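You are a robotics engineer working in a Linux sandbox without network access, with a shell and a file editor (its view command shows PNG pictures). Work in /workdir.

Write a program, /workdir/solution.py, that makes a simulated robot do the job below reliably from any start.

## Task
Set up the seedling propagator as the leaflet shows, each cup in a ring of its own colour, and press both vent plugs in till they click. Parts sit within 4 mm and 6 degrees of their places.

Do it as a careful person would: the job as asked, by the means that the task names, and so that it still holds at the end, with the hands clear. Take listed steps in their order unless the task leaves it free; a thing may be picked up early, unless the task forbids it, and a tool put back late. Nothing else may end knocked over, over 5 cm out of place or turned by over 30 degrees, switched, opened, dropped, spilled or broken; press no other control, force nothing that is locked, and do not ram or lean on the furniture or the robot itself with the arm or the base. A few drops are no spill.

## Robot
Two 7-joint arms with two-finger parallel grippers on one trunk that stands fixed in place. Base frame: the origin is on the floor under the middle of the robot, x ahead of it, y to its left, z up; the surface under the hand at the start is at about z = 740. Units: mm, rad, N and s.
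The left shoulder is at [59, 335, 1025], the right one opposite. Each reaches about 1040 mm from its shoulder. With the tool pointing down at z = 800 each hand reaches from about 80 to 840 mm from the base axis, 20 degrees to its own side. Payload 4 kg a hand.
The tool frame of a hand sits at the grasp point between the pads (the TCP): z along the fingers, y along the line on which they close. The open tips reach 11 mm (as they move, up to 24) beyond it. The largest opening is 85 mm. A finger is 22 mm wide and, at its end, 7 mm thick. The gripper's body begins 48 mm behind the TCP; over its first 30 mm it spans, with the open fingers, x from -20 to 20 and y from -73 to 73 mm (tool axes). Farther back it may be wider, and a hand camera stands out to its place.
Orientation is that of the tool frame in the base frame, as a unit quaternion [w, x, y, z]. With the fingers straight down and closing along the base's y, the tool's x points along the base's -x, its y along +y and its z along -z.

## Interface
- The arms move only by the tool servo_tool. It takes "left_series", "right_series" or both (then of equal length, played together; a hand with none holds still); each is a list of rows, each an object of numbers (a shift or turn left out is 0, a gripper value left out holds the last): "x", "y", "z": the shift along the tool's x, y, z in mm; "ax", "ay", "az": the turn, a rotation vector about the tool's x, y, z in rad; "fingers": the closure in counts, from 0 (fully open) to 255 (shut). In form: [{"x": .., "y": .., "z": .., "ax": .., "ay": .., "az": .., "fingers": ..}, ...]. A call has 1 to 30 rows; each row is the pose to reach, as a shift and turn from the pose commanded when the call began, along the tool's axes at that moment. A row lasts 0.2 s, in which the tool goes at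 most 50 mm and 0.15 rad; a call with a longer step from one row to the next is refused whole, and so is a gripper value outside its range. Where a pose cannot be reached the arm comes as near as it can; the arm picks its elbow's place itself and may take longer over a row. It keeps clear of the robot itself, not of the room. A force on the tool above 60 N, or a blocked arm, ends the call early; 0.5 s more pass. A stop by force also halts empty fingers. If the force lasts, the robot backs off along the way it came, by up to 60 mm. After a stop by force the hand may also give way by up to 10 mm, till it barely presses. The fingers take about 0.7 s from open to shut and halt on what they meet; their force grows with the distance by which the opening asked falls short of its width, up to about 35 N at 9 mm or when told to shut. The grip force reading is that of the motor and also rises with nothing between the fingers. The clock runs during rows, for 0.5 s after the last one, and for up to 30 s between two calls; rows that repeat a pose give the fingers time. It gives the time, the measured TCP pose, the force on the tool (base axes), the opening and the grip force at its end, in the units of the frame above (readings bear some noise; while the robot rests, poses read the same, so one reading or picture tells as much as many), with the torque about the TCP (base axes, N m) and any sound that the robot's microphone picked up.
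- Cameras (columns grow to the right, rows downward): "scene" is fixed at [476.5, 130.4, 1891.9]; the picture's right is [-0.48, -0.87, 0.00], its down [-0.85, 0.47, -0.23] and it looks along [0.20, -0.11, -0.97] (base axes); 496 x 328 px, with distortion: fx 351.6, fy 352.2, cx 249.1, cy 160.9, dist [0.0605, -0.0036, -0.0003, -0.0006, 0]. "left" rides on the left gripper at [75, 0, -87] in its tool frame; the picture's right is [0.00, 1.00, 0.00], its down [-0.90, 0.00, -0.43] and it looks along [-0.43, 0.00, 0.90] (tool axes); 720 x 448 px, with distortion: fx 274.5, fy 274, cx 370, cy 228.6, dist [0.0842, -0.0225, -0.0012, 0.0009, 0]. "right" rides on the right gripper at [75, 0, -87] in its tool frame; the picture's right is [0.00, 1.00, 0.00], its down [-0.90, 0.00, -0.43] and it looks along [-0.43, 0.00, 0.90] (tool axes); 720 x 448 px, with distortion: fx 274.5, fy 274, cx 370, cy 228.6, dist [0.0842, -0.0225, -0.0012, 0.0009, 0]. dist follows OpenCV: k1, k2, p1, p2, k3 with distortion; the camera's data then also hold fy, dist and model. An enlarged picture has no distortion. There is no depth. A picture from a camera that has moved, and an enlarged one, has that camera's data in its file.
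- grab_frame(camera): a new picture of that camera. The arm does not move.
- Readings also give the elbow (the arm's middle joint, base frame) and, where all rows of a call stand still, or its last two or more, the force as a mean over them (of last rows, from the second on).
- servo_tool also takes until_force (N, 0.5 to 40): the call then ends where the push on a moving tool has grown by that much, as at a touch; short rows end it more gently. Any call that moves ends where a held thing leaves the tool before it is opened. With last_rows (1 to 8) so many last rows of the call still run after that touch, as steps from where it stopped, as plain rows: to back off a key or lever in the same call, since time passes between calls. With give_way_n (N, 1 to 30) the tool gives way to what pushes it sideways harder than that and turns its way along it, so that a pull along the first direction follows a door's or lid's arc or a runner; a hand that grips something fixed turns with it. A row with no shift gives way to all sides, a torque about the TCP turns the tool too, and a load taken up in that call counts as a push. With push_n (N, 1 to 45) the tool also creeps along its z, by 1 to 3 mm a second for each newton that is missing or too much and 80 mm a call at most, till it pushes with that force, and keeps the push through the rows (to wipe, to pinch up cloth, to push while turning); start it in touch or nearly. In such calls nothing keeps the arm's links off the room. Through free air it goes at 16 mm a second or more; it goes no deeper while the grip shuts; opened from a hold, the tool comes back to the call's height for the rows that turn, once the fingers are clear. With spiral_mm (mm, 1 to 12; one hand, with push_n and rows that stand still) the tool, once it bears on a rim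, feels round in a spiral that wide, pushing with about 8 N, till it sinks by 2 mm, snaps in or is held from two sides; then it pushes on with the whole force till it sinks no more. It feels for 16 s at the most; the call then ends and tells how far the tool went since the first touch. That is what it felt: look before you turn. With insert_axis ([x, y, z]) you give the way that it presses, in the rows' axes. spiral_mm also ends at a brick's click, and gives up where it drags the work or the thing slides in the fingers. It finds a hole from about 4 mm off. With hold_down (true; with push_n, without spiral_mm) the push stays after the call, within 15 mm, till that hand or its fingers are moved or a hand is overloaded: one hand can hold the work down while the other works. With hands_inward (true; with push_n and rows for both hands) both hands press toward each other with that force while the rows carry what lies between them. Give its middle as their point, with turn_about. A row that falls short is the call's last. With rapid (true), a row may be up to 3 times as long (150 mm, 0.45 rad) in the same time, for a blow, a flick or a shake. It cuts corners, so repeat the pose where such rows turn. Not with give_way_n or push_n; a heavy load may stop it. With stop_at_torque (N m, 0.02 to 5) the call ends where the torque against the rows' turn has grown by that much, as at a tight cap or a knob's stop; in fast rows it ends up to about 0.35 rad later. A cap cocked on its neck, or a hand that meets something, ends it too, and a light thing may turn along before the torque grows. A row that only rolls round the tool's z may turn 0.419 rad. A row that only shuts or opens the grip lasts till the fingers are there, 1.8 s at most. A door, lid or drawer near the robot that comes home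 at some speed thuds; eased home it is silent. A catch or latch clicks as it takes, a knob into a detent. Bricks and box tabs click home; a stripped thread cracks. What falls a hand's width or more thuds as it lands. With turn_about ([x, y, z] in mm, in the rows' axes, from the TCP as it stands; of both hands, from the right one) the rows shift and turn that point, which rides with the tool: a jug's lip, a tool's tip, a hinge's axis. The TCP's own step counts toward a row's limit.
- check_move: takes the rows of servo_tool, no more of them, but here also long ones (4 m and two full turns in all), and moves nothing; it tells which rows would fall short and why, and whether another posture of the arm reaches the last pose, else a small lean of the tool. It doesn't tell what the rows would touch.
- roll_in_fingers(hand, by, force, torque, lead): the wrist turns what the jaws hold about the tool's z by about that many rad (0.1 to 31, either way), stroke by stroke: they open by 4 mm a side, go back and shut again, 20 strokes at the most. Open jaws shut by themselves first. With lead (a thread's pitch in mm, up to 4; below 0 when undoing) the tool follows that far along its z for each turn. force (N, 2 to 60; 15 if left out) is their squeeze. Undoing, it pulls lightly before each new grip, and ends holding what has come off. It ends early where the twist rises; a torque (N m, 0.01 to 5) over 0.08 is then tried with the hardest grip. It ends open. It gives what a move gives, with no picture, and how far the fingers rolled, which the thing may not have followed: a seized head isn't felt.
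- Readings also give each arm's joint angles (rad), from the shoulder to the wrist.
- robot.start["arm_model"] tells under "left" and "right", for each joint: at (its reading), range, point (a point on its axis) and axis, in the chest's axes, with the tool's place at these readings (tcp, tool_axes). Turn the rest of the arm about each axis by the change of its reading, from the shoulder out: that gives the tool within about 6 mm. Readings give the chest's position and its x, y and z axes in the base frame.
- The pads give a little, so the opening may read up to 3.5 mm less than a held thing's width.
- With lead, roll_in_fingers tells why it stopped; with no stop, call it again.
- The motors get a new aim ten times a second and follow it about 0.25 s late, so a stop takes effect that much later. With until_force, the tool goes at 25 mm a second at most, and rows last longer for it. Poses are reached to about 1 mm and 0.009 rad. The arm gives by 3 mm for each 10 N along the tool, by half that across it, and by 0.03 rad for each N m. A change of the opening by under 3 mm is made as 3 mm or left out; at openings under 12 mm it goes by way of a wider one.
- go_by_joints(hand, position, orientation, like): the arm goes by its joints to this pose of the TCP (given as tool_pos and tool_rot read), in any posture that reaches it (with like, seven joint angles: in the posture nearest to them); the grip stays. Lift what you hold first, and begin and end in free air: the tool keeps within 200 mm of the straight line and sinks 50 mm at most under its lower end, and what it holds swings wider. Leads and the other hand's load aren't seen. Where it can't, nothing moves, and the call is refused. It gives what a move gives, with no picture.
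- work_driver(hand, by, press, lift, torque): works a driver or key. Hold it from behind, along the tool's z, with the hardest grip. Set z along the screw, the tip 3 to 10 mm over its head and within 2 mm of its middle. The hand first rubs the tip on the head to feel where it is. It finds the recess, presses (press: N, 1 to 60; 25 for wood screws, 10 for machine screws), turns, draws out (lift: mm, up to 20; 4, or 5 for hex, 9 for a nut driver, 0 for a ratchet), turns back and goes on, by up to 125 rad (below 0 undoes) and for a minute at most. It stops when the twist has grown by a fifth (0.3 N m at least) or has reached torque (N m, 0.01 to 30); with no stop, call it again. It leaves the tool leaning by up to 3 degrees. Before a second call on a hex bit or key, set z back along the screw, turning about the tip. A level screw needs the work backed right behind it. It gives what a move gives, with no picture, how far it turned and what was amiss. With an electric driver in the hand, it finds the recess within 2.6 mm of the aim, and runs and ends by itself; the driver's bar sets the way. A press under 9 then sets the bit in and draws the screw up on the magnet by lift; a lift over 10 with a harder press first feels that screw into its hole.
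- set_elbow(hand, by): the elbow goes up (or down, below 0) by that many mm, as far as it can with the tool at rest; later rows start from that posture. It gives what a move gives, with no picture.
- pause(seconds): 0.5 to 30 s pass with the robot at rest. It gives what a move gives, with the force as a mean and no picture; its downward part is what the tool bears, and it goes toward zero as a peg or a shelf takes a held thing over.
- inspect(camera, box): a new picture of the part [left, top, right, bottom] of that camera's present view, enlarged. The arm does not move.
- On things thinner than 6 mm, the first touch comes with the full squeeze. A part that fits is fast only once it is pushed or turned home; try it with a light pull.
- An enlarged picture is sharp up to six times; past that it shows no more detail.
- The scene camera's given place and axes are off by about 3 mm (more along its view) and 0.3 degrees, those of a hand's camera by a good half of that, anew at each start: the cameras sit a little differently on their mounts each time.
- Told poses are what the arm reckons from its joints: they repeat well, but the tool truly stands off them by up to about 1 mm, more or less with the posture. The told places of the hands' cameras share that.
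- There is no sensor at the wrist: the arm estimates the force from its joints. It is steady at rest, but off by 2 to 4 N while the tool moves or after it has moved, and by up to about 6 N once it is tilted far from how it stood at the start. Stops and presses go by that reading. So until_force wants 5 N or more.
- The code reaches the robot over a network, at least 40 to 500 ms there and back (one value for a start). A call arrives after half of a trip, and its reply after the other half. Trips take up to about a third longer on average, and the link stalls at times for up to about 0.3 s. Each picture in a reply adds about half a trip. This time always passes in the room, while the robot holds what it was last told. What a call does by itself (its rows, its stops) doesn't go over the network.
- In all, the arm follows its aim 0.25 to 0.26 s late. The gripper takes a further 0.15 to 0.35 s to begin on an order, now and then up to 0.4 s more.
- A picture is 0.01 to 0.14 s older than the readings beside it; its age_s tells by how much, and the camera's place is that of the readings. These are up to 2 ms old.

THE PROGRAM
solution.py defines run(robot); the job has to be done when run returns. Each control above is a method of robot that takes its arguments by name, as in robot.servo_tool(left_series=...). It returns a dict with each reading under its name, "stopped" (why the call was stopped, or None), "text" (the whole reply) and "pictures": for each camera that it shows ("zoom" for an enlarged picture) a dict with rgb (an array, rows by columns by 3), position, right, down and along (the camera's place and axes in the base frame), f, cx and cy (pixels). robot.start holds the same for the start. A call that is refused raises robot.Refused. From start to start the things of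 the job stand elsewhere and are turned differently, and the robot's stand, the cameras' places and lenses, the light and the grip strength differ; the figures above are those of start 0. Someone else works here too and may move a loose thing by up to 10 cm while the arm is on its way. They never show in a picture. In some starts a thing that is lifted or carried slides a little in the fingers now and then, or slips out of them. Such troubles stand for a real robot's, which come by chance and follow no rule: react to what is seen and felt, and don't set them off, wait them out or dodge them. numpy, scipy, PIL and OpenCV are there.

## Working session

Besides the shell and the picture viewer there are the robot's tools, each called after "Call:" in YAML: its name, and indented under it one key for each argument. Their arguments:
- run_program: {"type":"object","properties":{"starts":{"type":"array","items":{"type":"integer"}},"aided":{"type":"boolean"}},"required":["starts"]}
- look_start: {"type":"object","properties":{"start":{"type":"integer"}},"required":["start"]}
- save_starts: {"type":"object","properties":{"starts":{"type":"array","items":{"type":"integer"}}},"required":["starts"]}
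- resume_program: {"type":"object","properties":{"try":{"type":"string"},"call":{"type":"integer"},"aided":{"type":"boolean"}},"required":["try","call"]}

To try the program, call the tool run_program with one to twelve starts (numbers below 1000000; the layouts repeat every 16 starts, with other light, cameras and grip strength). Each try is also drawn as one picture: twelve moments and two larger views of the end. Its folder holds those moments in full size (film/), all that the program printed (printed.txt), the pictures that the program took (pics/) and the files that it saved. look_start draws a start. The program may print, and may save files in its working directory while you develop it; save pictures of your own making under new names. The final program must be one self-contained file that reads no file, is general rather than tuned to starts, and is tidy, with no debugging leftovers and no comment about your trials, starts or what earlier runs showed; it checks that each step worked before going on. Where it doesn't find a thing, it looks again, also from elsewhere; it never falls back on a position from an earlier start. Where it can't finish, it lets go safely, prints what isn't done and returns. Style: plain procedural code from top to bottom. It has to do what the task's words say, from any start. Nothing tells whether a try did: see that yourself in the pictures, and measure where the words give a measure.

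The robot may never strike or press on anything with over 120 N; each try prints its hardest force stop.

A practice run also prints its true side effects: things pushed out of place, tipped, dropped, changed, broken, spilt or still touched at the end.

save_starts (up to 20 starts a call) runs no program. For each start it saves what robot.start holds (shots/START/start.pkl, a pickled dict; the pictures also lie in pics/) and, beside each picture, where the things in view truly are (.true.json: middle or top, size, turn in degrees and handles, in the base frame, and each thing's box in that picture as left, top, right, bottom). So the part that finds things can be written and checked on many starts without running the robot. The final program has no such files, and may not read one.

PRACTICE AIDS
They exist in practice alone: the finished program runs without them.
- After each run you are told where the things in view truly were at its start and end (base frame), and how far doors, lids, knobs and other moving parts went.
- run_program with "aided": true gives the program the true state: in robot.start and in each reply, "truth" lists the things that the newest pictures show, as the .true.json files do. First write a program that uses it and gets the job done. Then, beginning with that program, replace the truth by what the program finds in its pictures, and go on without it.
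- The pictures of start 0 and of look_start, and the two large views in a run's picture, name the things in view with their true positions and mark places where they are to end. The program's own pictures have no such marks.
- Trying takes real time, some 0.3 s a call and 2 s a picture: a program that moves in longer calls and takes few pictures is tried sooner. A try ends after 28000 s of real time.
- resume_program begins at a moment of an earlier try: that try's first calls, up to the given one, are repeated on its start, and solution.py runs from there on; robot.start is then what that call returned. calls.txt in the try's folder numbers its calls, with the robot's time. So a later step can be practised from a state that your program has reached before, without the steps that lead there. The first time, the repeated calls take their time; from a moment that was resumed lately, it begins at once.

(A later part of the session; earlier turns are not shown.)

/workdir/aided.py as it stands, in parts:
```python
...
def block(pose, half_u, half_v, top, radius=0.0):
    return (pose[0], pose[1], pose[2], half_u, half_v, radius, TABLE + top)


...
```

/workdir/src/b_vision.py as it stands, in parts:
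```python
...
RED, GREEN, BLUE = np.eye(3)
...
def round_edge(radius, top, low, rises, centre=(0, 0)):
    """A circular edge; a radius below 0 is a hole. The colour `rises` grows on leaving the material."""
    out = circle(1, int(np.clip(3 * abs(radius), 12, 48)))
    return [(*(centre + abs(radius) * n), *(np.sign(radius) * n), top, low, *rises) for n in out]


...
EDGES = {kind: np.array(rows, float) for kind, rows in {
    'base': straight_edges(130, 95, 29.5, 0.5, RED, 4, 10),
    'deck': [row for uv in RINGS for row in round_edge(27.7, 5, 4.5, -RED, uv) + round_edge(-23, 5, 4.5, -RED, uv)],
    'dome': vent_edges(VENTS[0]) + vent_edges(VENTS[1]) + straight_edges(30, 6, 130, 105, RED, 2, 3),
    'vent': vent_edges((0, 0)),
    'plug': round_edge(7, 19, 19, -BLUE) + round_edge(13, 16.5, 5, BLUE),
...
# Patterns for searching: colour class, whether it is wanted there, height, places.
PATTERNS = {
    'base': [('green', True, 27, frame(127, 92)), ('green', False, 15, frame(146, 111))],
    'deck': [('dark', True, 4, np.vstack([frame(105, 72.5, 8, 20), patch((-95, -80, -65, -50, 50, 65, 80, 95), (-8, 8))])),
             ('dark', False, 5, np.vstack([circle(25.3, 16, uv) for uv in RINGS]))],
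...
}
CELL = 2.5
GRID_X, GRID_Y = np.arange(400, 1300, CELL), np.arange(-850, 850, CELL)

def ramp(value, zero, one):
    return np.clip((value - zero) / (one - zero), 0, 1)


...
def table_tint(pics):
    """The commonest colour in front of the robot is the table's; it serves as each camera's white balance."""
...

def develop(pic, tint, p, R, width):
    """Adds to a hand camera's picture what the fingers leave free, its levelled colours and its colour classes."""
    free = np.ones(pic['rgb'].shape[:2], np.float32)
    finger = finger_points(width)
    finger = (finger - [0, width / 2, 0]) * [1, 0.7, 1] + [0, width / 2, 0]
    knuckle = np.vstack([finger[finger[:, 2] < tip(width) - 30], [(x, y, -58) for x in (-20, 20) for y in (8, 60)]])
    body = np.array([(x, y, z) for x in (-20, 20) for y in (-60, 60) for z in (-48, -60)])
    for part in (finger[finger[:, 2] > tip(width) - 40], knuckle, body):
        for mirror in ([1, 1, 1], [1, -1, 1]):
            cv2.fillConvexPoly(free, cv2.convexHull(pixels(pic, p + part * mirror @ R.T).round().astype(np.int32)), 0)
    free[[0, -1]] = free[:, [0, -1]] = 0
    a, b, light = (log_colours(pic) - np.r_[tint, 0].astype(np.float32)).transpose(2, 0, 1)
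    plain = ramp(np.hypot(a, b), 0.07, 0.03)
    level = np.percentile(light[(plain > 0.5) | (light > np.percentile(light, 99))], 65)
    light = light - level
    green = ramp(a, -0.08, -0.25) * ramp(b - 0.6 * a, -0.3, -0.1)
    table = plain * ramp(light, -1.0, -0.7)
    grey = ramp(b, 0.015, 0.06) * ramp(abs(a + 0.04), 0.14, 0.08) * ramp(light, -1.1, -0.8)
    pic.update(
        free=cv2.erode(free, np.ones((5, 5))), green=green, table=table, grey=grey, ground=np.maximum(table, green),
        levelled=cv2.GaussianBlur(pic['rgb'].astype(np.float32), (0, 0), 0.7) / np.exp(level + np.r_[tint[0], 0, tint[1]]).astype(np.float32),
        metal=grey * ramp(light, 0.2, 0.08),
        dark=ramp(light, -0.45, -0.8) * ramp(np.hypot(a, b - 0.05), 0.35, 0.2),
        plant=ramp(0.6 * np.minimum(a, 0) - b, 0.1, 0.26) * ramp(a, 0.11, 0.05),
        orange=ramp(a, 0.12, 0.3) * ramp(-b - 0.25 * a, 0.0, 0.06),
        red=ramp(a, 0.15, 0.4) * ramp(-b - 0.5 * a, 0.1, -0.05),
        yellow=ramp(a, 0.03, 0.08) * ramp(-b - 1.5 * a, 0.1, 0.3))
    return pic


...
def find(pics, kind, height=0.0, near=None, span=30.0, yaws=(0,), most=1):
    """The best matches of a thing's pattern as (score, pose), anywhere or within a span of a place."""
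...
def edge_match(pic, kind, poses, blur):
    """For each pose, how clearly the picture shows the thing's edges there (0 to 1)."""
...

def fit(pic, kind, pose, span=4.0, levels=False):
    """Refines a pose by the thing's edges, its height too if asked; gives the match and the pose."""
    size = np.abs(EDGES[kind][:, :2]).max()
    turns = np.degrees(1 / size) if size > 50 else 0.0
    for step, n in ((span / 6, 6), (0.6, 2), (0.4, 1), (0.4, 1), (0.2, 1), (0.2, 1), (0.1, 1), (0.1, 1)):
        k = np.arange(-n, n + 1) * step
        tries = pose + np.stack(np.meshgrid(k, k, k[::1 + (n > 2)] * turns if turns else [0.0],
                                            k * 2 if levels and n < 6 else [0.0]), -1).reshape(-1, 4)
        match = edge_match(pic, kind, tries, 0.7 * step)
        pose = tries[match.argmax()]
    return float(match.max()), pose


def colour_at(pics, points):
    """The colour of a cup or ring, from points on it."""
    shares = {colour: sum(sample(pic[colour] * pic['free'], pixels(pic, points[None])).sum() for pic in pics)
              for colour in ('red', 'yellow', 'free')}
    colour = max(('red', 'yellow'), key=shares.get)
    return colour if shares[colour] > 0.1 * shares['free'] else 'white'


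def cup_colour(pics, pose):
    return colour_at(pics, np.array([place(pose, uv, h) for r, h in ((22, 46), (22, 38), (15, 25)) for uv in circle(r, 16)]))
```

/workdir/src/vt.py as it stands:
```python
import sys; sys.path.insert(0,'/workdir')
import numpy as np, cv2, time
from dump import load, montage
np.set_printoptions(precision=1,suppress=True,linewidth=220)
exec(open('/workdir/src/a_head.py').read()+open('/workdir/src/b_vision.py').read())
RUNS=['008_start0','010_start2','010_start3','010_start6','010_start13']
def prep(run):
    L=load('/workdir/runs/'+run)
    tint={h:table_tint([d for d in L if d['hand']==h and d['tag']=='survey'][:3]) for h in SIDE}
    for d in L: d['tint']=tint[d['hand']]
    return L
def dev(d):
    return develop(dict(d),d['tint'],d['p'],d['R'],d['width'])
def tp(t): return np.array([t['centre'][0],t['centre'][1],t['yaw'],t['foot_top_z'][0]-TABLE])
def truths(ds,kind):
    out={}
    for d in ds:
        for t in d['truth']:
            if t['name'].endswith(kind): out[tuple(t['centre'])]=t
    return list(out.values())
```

```bash
cd /workdir; cp -r src src_old; cat > src/a_head.py <<'E'
"""Sets up the seedling propagator: legs, deck, cups, dome and vent plugs, in the leaflet's order.

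A pose of a thing is [x, y, yaw in degrees, height of its underside above the table].
A station of a hand is [x, y, z, az, tilt]: its TCP, the heading of its camera side and its lean from the vertical.
"""
from functools import lru_cache

import cv2
import numpy as np
from scipy.spatial.transform import Rotation

TABLE = 740.0
SIDE = {'left': 1, 'right': -1}
WRIST = 309.5
REACH = 718.0

SOCKETS = [(-99, 62.5), (99, 62.5), (-99, -62.5), (99, -62.5)]
RINGS = [(-66, 42), (0, 42), (66, 42), (-66, -42), (0, -42), (66, -42)]
VENTS = [(-75, 0), (75, 0)]

# The leaflet's steps: for each part its carrier, its places on that, and its height above the base's underside.
STEPS = {'leg': ('base', SOCKETS, 4), 'deck': ('base', [(0, 0)], 38), 'cup': ('deck', RINGS, 9),
         'dome': ('base', [(0, 0)], 18), 'plug': ('dome', VENTS, 125)}
ROUND = ('leg', 'cup', 'plug')

# Things as upright blocks: middle (u, v), half sizes, rounding, top. The table's blocks are walls at its ends.
SHAPES = {
    'table': [(u, 0, 100, 2000, 0, 2000) for u in (-705, 705)],
    'leaflet': [(0, v + 100, 210, 100, 0, 1.7 * (v + 20)) for v in range(0, 141, 20)],
    'base': [(0, 0, 130, 95, 0, 18), *[(0, v, 130, 1.5, 0, 30) for v in (-93.5, 93.5)],
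             *[(u, 0, 1.5, 95, 0, 30) for u in (-128.5, 128.5)]],
    'deck': [(0, 0, 110, 75, 0, 4), (0, 0, 25, 3, 0, 32)],
    'dome': [(0, 0, 125, 90, 0, 105), (0, 0, 30, 6, 0, 131)],
    'leg': [(0, 0, 0, 0, 11, 45)],
    'cup': [(0, 0, 0, 0, 22.5, 50), (0, 0, 0, 0, 18, 85)],
    'plug': [(0, 0, 0, 0, 13, 19)],
}

S = {}


class Mishap(Exception):
    """A step didn't work."""


# ---------------------------------------------------------------- geometry

def unit(az):
    return np.array([np.cos(np.radians(az)), np.sin(np.radians(az)), 0.0])


def up(h):
    return np.array([0.0, 0.0, h])


def wrap(angle, period=360.0):
    return (angle + period / 2) % period - period / 2


def apart(a, b):
    return float(np.hypot(a[0] - b[0], a[1] - b[1]))


def place(pose, uv=(0, 0), h=0.0):
    """The points at uv in a thing's own axes, h above its underside."""
    return np.r_[pose[:2], TABLE + pose[3] + h] + np.asarray(uv, float) @ [unit(pose[2]), unit(pose[2] + 90)]


def within(pose, points, half_u, half_v):
    """Whether all the points lie in a rectangle round a pose."""
    uv = (points[..., :2] - pose[:2]) @ np.c_[unit(pose[2]), unit(pose[2] + 90)][:2]
    return bool((np.abs(uv) <= (half_u, half_v)).all())


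def circle(radius, n, centre=(0, 0)):
    a = np.linspace(0, 2 * np.pi, n, endpoint=False)
    return np.c_[np.cos(a), np.sin(a)] * radius + centre


def patch(us, vs):
    return np.array([(u, v) for u in us for v in vs], float)


def frame(half_u, half_v, gap=8.0, corner=0.0):
    """Points along a rectangle's sides."""
    us = np.linspace(corner - half_u, half_u - corner, int(2 * half_u / gap) + 1)
    vs = np.linspace(corner - half_v, half_v - corner, int(2 * half_v / gap) + 1)
    return np.vstack([patch(us, (-half_v, half_v)), patch((-half_u, half_u), vs)])


@lru_cache(maxsize=None)
def underside(kind):
    _, _, half_u, half_v, radius, _ = SHAPES[kind][0]
    return circle(radius, 8) if radius else patch(np.linspace(-half_u, half_u, 11), np.linspace(-half_v, half_v, 9))


def axes(station):
    (ca, ct), (sa, st) = np.cos(np.radians(station[3:])), np.sin(np.radians(station[3:]))
    return np.array([[ca * ct, sa, ca * st], [sa * ct, -ca, sa * st], [st, 0, -ct]])


def shifted(station, rise=0.0, back=0.0):
    return station + np.r_[up(rise) - back * unit(station[3]), 0, 0]


def wrist(station):
    return station[:3] - WRIST * axes(station)[:, 2]


def arm(hand, station):
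    """The line from the shoulder to the wrist."""
    return wrist(station) - (59, 335 * SIDE[hand], 1025)


def tip(width):
    """How far the fingertips reach beyond the TCP at an opening."""
    return np.sqrt(57.5 ** 2 - (width / 2 - 5.7) ** 2) - 33.0


def finger_points(width):
    """The outline of the finger on the tool's +y side."""
    sections = ((0, 11, 7), (9, 11, 9), (18, 11, 13), (28, 13, 18), (38, 14, 24), (50, 19, 32), (62, 20, 32))
    return np.array([(x, width / 2 + y, tip(width) - back) for back, half, thick in sections
                     for x in (-half, 0, half) for y in np.linspace(0, thick, 2 if thick < 15 else 3)])


@lru_cache(maxsize=None)
def tool_points(width):
    """The outline of fingers, gripper body, wrist and camera in the tool frame."""
    finger = finger_points(width)
    body = [(x, y, z) for z in (-55, -68) for x in (-20, 20) for y in np.linspace(-1, 1, 11) * max(width / 2 + 31, 58)]
    neck = [(x * (40 if z > -130 else 48), y * (64 if z > -90 else 48), z)
            for z in range(-78, -311, -16) for x, y in circle(1, 20)]
    camera = [(x, y, z) for x in (55, 75, 100) for y in (-22, 0, 22) for z in (-80, -125)]
    return np.vstack([finger, finger * [1, -1, 1], body, neck, camera])


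def gaps(points, solid):
    """How far points stay from each of the blocks."""
    c, s = np.cos(np.radians(solid[:, 2])), np.sin(np.radians(solid[:, 2]))
    dx, dy = points[:, :1] - solid[:, 0], points[:, 1:2] - solid[:, 1]
    du = np.maximum(np.abs(dx * c + dy * s) - solid[:, 3], 0)
    dv = np.maximum(np.abs(dy * c - dx * s) - solid[:, 4], 0)
    side = np.maximum(np.sqrt(du * du + dv * dv) - solid[:, 5], 0)
    return np.sqrt((side ** 2 + np.maximum(points[:, 2:] - solid[:, 6], 0) ** 2).min(0))
E
python3 - <<'E'
import re
s=open('/workdir/src/b_vision.py').read()
s=s.replace("""PATTERNS = {
""","""PATTERNS = {
    'table': [('lit', True, 0, frame(588, 338, 12)), ('lit', False, 0, frame(612, 362, 12))],
""")
s=s.replace("""        metal=grey""","""        lit=table * ramp(light, -0.48, -0.29),
        metal=grey""")
s=s.replace("""    return colour_at(pics, np.array([place(pose, uv, h) for r, h in ((22, 46), (22, 38), (15, 25)) for uv in circle(r, 16)]))""",
"""    return colour_at(pics, np.vstack([place(pose, circle(r, 16), h) for r, h in ((22, 46), (22, 38), (15, 25))]))""")
s=s.replace("round_edge(27.7, 5, 4.5, -RED, uv) + round_edge(-23, 5, 4.5, -RED, uv)","round_edge(27.7, 6, 4.5, -RED, uv) + round_edge(-23, 6, 4.5, -RED, uv)")
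open('/workdir/src/b_vision.py','w').write(s)
E
cat > src/c_world.py <<'E'


# ---------------------------------------------------------------- what stands where

def things(*kinds):
    return [thing for thing in S['things'] if thing['kind'] in kinds]


def the(kind):
    return things(kind)[0]


def loose(kind, colour=None):
    return [thing for thing in things(kind) if thing['slot'] is None and thing['colour'] == colour]


def open_slots(kind):
    """The places that still lack a part, the far ones first."""
    taken = [thing['slot'] for thing in things(kind)]
    slots = [slot for slot in range(len(STEPS[kind][1])) if slot not in taken]
    return sorted(slots, key=lambda slot: -np.hypot(*slot_pose(kind, slot)[:2]))


def slot_pose(kind, slot, carrier=None):
    _, places, height = STEPS[kind]
    carrier = the('base')['pose'] if carrier is None else carrier
    return np.r_[place(carrier, places[slot])[:2], carrier[2], height]


def slot_colour(kind, slot):
    return S['rings'][slot] if kind == 'cup' else None


def set_base(pose):
    """Notes where the base is, and with it all that has been fitted."""
    base = the('base')
    base['pose'] = np.r_[pose[:2], base['pose'][2] + wrap(pose[2] - base['pose'][2], 180), 0]
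    for thing in S['things']:
        if thing['slot'] is not None:
            thing['pose'] = slot_pose(thing['kind'], thing['slot'])


def on_table(points):
    return within(the('table')['pose'], points, 595, 345)


def blocks(but=None):
    """All that a hand has to keep off: x, y, yaw, half sizes, rounding and top of each block."""
    rows = [(*place(thing['pose'], (u, v))[:2], thing['pose'][2], *size, TABLE + thing['pose'][3] + top)
            for thing in S['things'] if thing is not but for u, v, *size, top in SHAPES[thing['kind']]]
    return np.array(rows, float).reshape(-1, 7)


def sightings(pics, kind, height=0.0, least=0.5, near=None, span=30.0):
    """The poses at which the pictures show things of a kind that aren't fitted yet, the clearest first."""
    yaws = (0,) if kind in ROUND else range(-130, -49, 2) if kind in ('table', 'leaflet') else range(-180, 0, 3)
    fitted = [thing['pose'] for thing in things(kind) if thing['slot'] is not None]
    return [pose for score, pose in find(pics, kind, height, near, span, yaws, most=10)
            if score > least and all(apart(pose, other) > 25 for other in fitted)
            and (kind == 'table' or on_table(place(pose, (0, 150 if kind == 'leaflet' else 0))))]


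def take_stock(pics):
    """Lists anew all that isn't fitted yet."""
    for kind in ('table', 'leaflet', 'base'):
        poses = sightings(pics, kind, least=0.3)
        if not things(kind):
            if not poses:
                raise Mishap('the %s was not found' % kind)
            S['things'].append(dict(kind=kind, pose=poses[0], colour=None, slot=None))
        elif poses and kind == 'base':
            set_base(poses[0])
        elif poses:
            the(kind)['pose'] = poses[0]
    S['things'] = [thing for thing in S['things'] if thing['kind'] not in STEPS or thing['slot'] is not None]
    base = the('base')['pose']
    for kind, (_, _, height) in STEPS.items():
        wanted = len(open_slots(kind))
        if wanted:
            poses = [pose for pose in sightings(pics, kind) if not within(base, pose, 130, 95)]
            if len(poses) < wanted:
                poses += sightings(pics, kind, height, near=base, span=125)
            S['things'] += [dict(kind=kind, pose=pose, colour=cup_colour(pics, pose) if kind == 'cup' else None, slot=None)
                            for pose in poses[:wanted]]


def stray_in(pic, near):
    """The kind of a part that the picture shows where none is known to be."""
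    for kind in STEPS:
        for pose in sightings([pic], kind, 0.0, 0.7, near, 200) if open_slots(kind) else ():
            if all(apart(pose, thing['pose']) > 20 for thing in things(kind)) and not within(the('base')['pose'], pose, 130, 95):
                return kind
    return None


def locate(pic, kind, pose, span):
    """The exact pose of a thing that stands within a span of where it was; None if the picture doesn't show it."""
    yaws = (0,) if kind in ROUND else pose[2] + np.arange(-30, 31, 3)
    rough = find([pic], kind, pose[3], pose, span, yaws)[0][1]
    match, exact = max((fit(pic, kind, start, 6.0) for start in (pose, rough)), key=lambda result: result[0])
    return exact if match > CLEAR_MATCH else None
E
cat > src/d_motion.py <<'E'


# ---------------------------------------------------------------- moving

def tool(hand):
    """The measured place and axes of a hand."""
    w, x, y, z = S['now'][hand + '_tool_rot']
    return np.array(S['now'][hand + '_tool_pos']), Rotation.from_quat([x, y, z, w]).as_matrix()


def stance(hand):
    """The measured station of a hand."""
    p, R = tool(hand)
    return np.r_[p, np.degrees(np.arctan2([R[0, 1], R[2, 0]], [-R[1, 1], -R[2, 2]]))]


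def opening(hand):
    return S['now'][hand + '_gripper_width']


def closure(width):
    return int(round(np.interp(width, [0, 8.8, 18.3, 35.3, 52.3, 68.5, 85], [255, 230, 200, 150, 100, 50, 0])))


def servo(hand, rows, **options):
    """Plays rows; gives why they were stopped, if they were."""
    S['now'] = S['robot'].servo_tool(**{hand + '_series': rows}, **options)
    S['heard'] += str(S['now'].get('heard') or '')
    return S['now']['stopped']


def fingers(hand, width):
    servo(hand, [dict(fingers=closure(width))])


def sweep(a, b, step):
    """The stations from a to b. The wrist goes straight, which keeps it within reach."""
    def stations(n):
        line = np.linspace(a, b, n + 1)
        line[:, :2] += (np.linspace(wrist(a), wrist(b), n + 1) - [wrist(station) for station in line])[:, :2]
        return line
    pace = np.linalg.norm(np.diff(stations(8)[:, :3], axis=0), axis=1).max()
    return list(stations(int(max(8 * pace / step, np.linalg.norm(b[3:] - a[3:]) / 7)) + 1)[1:])


def move(hand, *stations, width=None, step=35.0, **options):
    """Takes a hand through the stations. Only a move that feels its way may end short of them."""
    path = [stance(hand)]
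    for station in stations:
        path += sweep(path[-1], station, step)
    path = path[1:] + ([] if options else path[-1:])
    p, R = tool(hand)
    for first in range(0, len(path), 24):
        part = path[first:first + 24]
        steps = [np.r_[R.T @ (station[:3] - p), Rotation.from_matrix(R.T @ axes(station)).as_rotvec()] for station in part]
        grip = {} if width is None else dict(fingers=closure(width))
        stopped = servo(hand, [dict(zip(('x', 'y', 'z', 'ax', 'ay', 'az'), map(float, row)), **grip) for row in steps], **options)
        p, R = part[-1][:3], axes(part[-1])
        if options and stopped:
            return
        if stopped or np.linalg.norm(tool(hand)[0] - p) > 15:
            raise Mishap('the %s hand did not get through: %s' % (hand, stopped or 'it fell short'))


def settle(hand, station):
    """Takes a hand to a station as exactly as it goes."""
    for _ in range(3):
        miss = stance(hand) - station
        if np.hypot(*miss[:2]) < 0.6 and abs(miss[2]) < 3 and np.abs(miss[3:]).max() < 0.4:
            break
        move(hand, station, step=20)


def feel_down(hand, station, step, force):
    """Lowers a hand to a station, or till it touches; gives how far above the station it is then."""
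    move(hand, station, step=step, until_force=force)
    return stance(hand)[2] - station[2]


def clearance(stations, points, solid):
    return min(gaps(station[:3] + points @ axes(station).T, solid).min(initial=99) for station in stations)


def route(hand, a, b, points, solid):
    """A way from a to b for points of the tool frame, high enough to pass over any loose part: its clearance, its stations."""
    floor = max(a[2], b[2], TABLE + 105 - (points @ axes(a).T)[:, 2].min())
    best = (-1.0, [])
    for rise, back in sorted(patch(range(0, 181, 30), (0, 70, 140, 210)), key=sum):
        via = [shifted(end, floor + rise - end[2], d) for end, d in ((a, 0), (a, back), (b, back), (b, 0))]
        path = [via[0]] + [station for i in range(3) for station in sweep(via[i], via[i + 1], 25)]
        if all(270 < np.linalg.norm(arm(hand, station)) < REACH + 8 for station in path):
            gap = clearance(path, points, solid)
            if gap > best[0] + 1:
                best = (gap, (via if back else via[::3]) + [b])
            if gap > 24:
                break
    return best


def hand_outline(hand):
    """Points of a hand and of its load, in the tool frame."""
    points = tool_points(round(opening(hand)) if S['load'] else 85)[::3]
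    return np.vstack([points, S['load']['outline']]) if S['load'] else points


def travel(hand, station):
    """Takes a hand to a station round all that is known; an empty hand opens on the way."""
    load = S['load']
    gap, stations = route(hand, stance(hand), station, hand_outline(hand), blocks(load and load['thing']))
    if gap < 5:
        raise Mishap('there is no free way for the %s hand' % hand)
    move(hand, *stations, width=None if load else 85)


def parking(hand):
    return np.array([480.0, 370 * SIDE[hand], 1000, 0, 25])


def park(hand):
    if np.linalg.norm(stance(hand) - parking(hand)) > 20:
        travel(hand, parking(hand))


def make_room(hand):
    park('left' if hand == 'right' else 'right')


def unfold(hand):
    """Turns a hand's camera to the front, the way round that its last joint allows."""
    model = S['robot'].start['arm_model'][hand]
    way = float(np.sign(model['at'][6] * model['axis'][6][2]))
    servo(hand, [dict(az=0.14 * way), dict(az=0.28 * way)])
    spot = (480.0, 300 * SIDE[hand], 1020)
    move(hand, np.r_[spot, 150 * way, 0], np.r_[spot, 0, 0], parking(hand), width=85)


def shoot(hand):
    return S['robot'].grab_frame(camera=hand)['pictures'][hand], *tool(hand), opening(hand)


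def look(hand):
    return develop(*shoot(hand), S['tint'][hand])


def survey(count):
    """Looks over the whole table with both hands, each time from other places."""
    dx, dy = circle(45, 5)[count % 5] if count else (0, 0)
    pics = []
    for hand, side in SIDE.items():
        make_room(hand)
        shots = []
        for x, y, z, tilt in ((520, 350, 1020, 27), (740, 350, 1050, 42), (560, 60, 1020, 30)):
            travel(hand, np.array([x + dx, y * side - 40 + dy, z, 0, tilt]))
            shots.append(shoot(hand))
        S['tint'][hand] = table_tint([shot[0] for shot in shots])
        pics += [develop(*shot, S['tint'][hand]) for shot in shots]
    take_stock(pics)
E
sed -i 's/def develop(pic, tint, p, R, width):/def develop(pic, p, R, width, tint):/' src/b_vision.py
sed -i "s/return develop(dict(d),d\['tint'\],d\['p'\],d\['R'\],d\['width'\])/return develop(dict(d),d['p'],d['R'],d['width'],d['tint'])/" src/vt.py
python3 - <<'E'
s=open('/workdir/src/b_vision.py').read()
old=s[s.index("def fit("):s.index("def colour_at")]
new='''def fit(pic, kind, pose, span=4.0):
    """Refines a pose by the thing's edges; gives the match and the pose. Big things get some play in height, too."""
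    size = np.abs(EDGES[kind][:, :2]).max()
    turns = np.degrees(1 / size) if size > 50 else 0.0
    best = pose
    for step, n in ((span / 6, 6), (0.6, 2), (0.4, 1), (0.4, 1), (0.2, 1), (0.2, 1), (0.1, 1), (0.1, 1)):
        k = np.arange(-n, n + 1) * step
        tries = best + np.stack(np.meshgrid(k, k, k[::1 + (n > 2)] * turns if turns else [0.0],
                                            k * 2 if turns and n < 6 else [0.0]), -1).reshape(-1, 4)
        match = edge_match(pic, kind, tries, 0.7 * step) * (1 - 0.001 * (tries[:, 3] - pose[3]) ** 2)
        best = tries[match.argmax()]
    return float(match.max()), np.r_[best[:3], pose[3]]


'''
s=s.replace(old,new).replace("CELL = 2.5\n","CLEAR_MATCH = 0.25\nCELL = 2.5\n")
open('/workdir/src/b_vision.py','w').write(s)
E
```

```text
(no output)
```

```bash
cd /workdir; grep -E "^(push|up)" runs/012_start3/printed.txt | cut -c1-220; grep -n "allow" runs/012_start3/printed.txt | head -3
```

```text
up 481.6 [765.6, 79.5, 971.4] [-1.4, 0.4, -0.6] 33.5 None  [('dom', [773, 2, 823], 0), ('plu', [773, 77, 875], 0), ('bas', [772, 3, 755], 0)]
push15 489.8 [770.2, 78.2, 909.8] [-4.5, 2.7, 15.2] 0.0 None  [('dom', [774, 1, 823], 0), ('plu', [774, 76, 875], 1), ('bas', [773, 3, 755], 0)]
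push30 492.6 [770.9, 78.0, 908.7] [-9.7, 4.6, 29.9] 0.0 snap  [('dom', [775, 1, 823], 0), ('plu', [775, 76, 873], 1), ('bas', [773, 2, 755], 0)]
push45 496.0 [774.2, 76.7, 909.0] [-2.4, 2.7, 2.8] 0.0 None stopped in row 10 (left hand): the arm was blocked; the comm [('dom', [778, 0, 823], 0), ('plu', [779, 75, 874], 0), ('bas', [776, 1, 755], 0)]
up 498.0 [774.8, 77.0, 947.2] [0.0, 0.5, -1.4] 0.0 None  [('dom', [778, 0, 823], 0), ('plu', [779, 75, 874], 0), ('bas', [776, 1, 755], 0)]
28:left joints allow a turn about the tool's z of: [3.84, -3.84]
51:left joints allow a turn about the tool's z of: [3.84, -3.84]
75:left joints allow a turn about the tool's z of: [3.84, -3.84]
```

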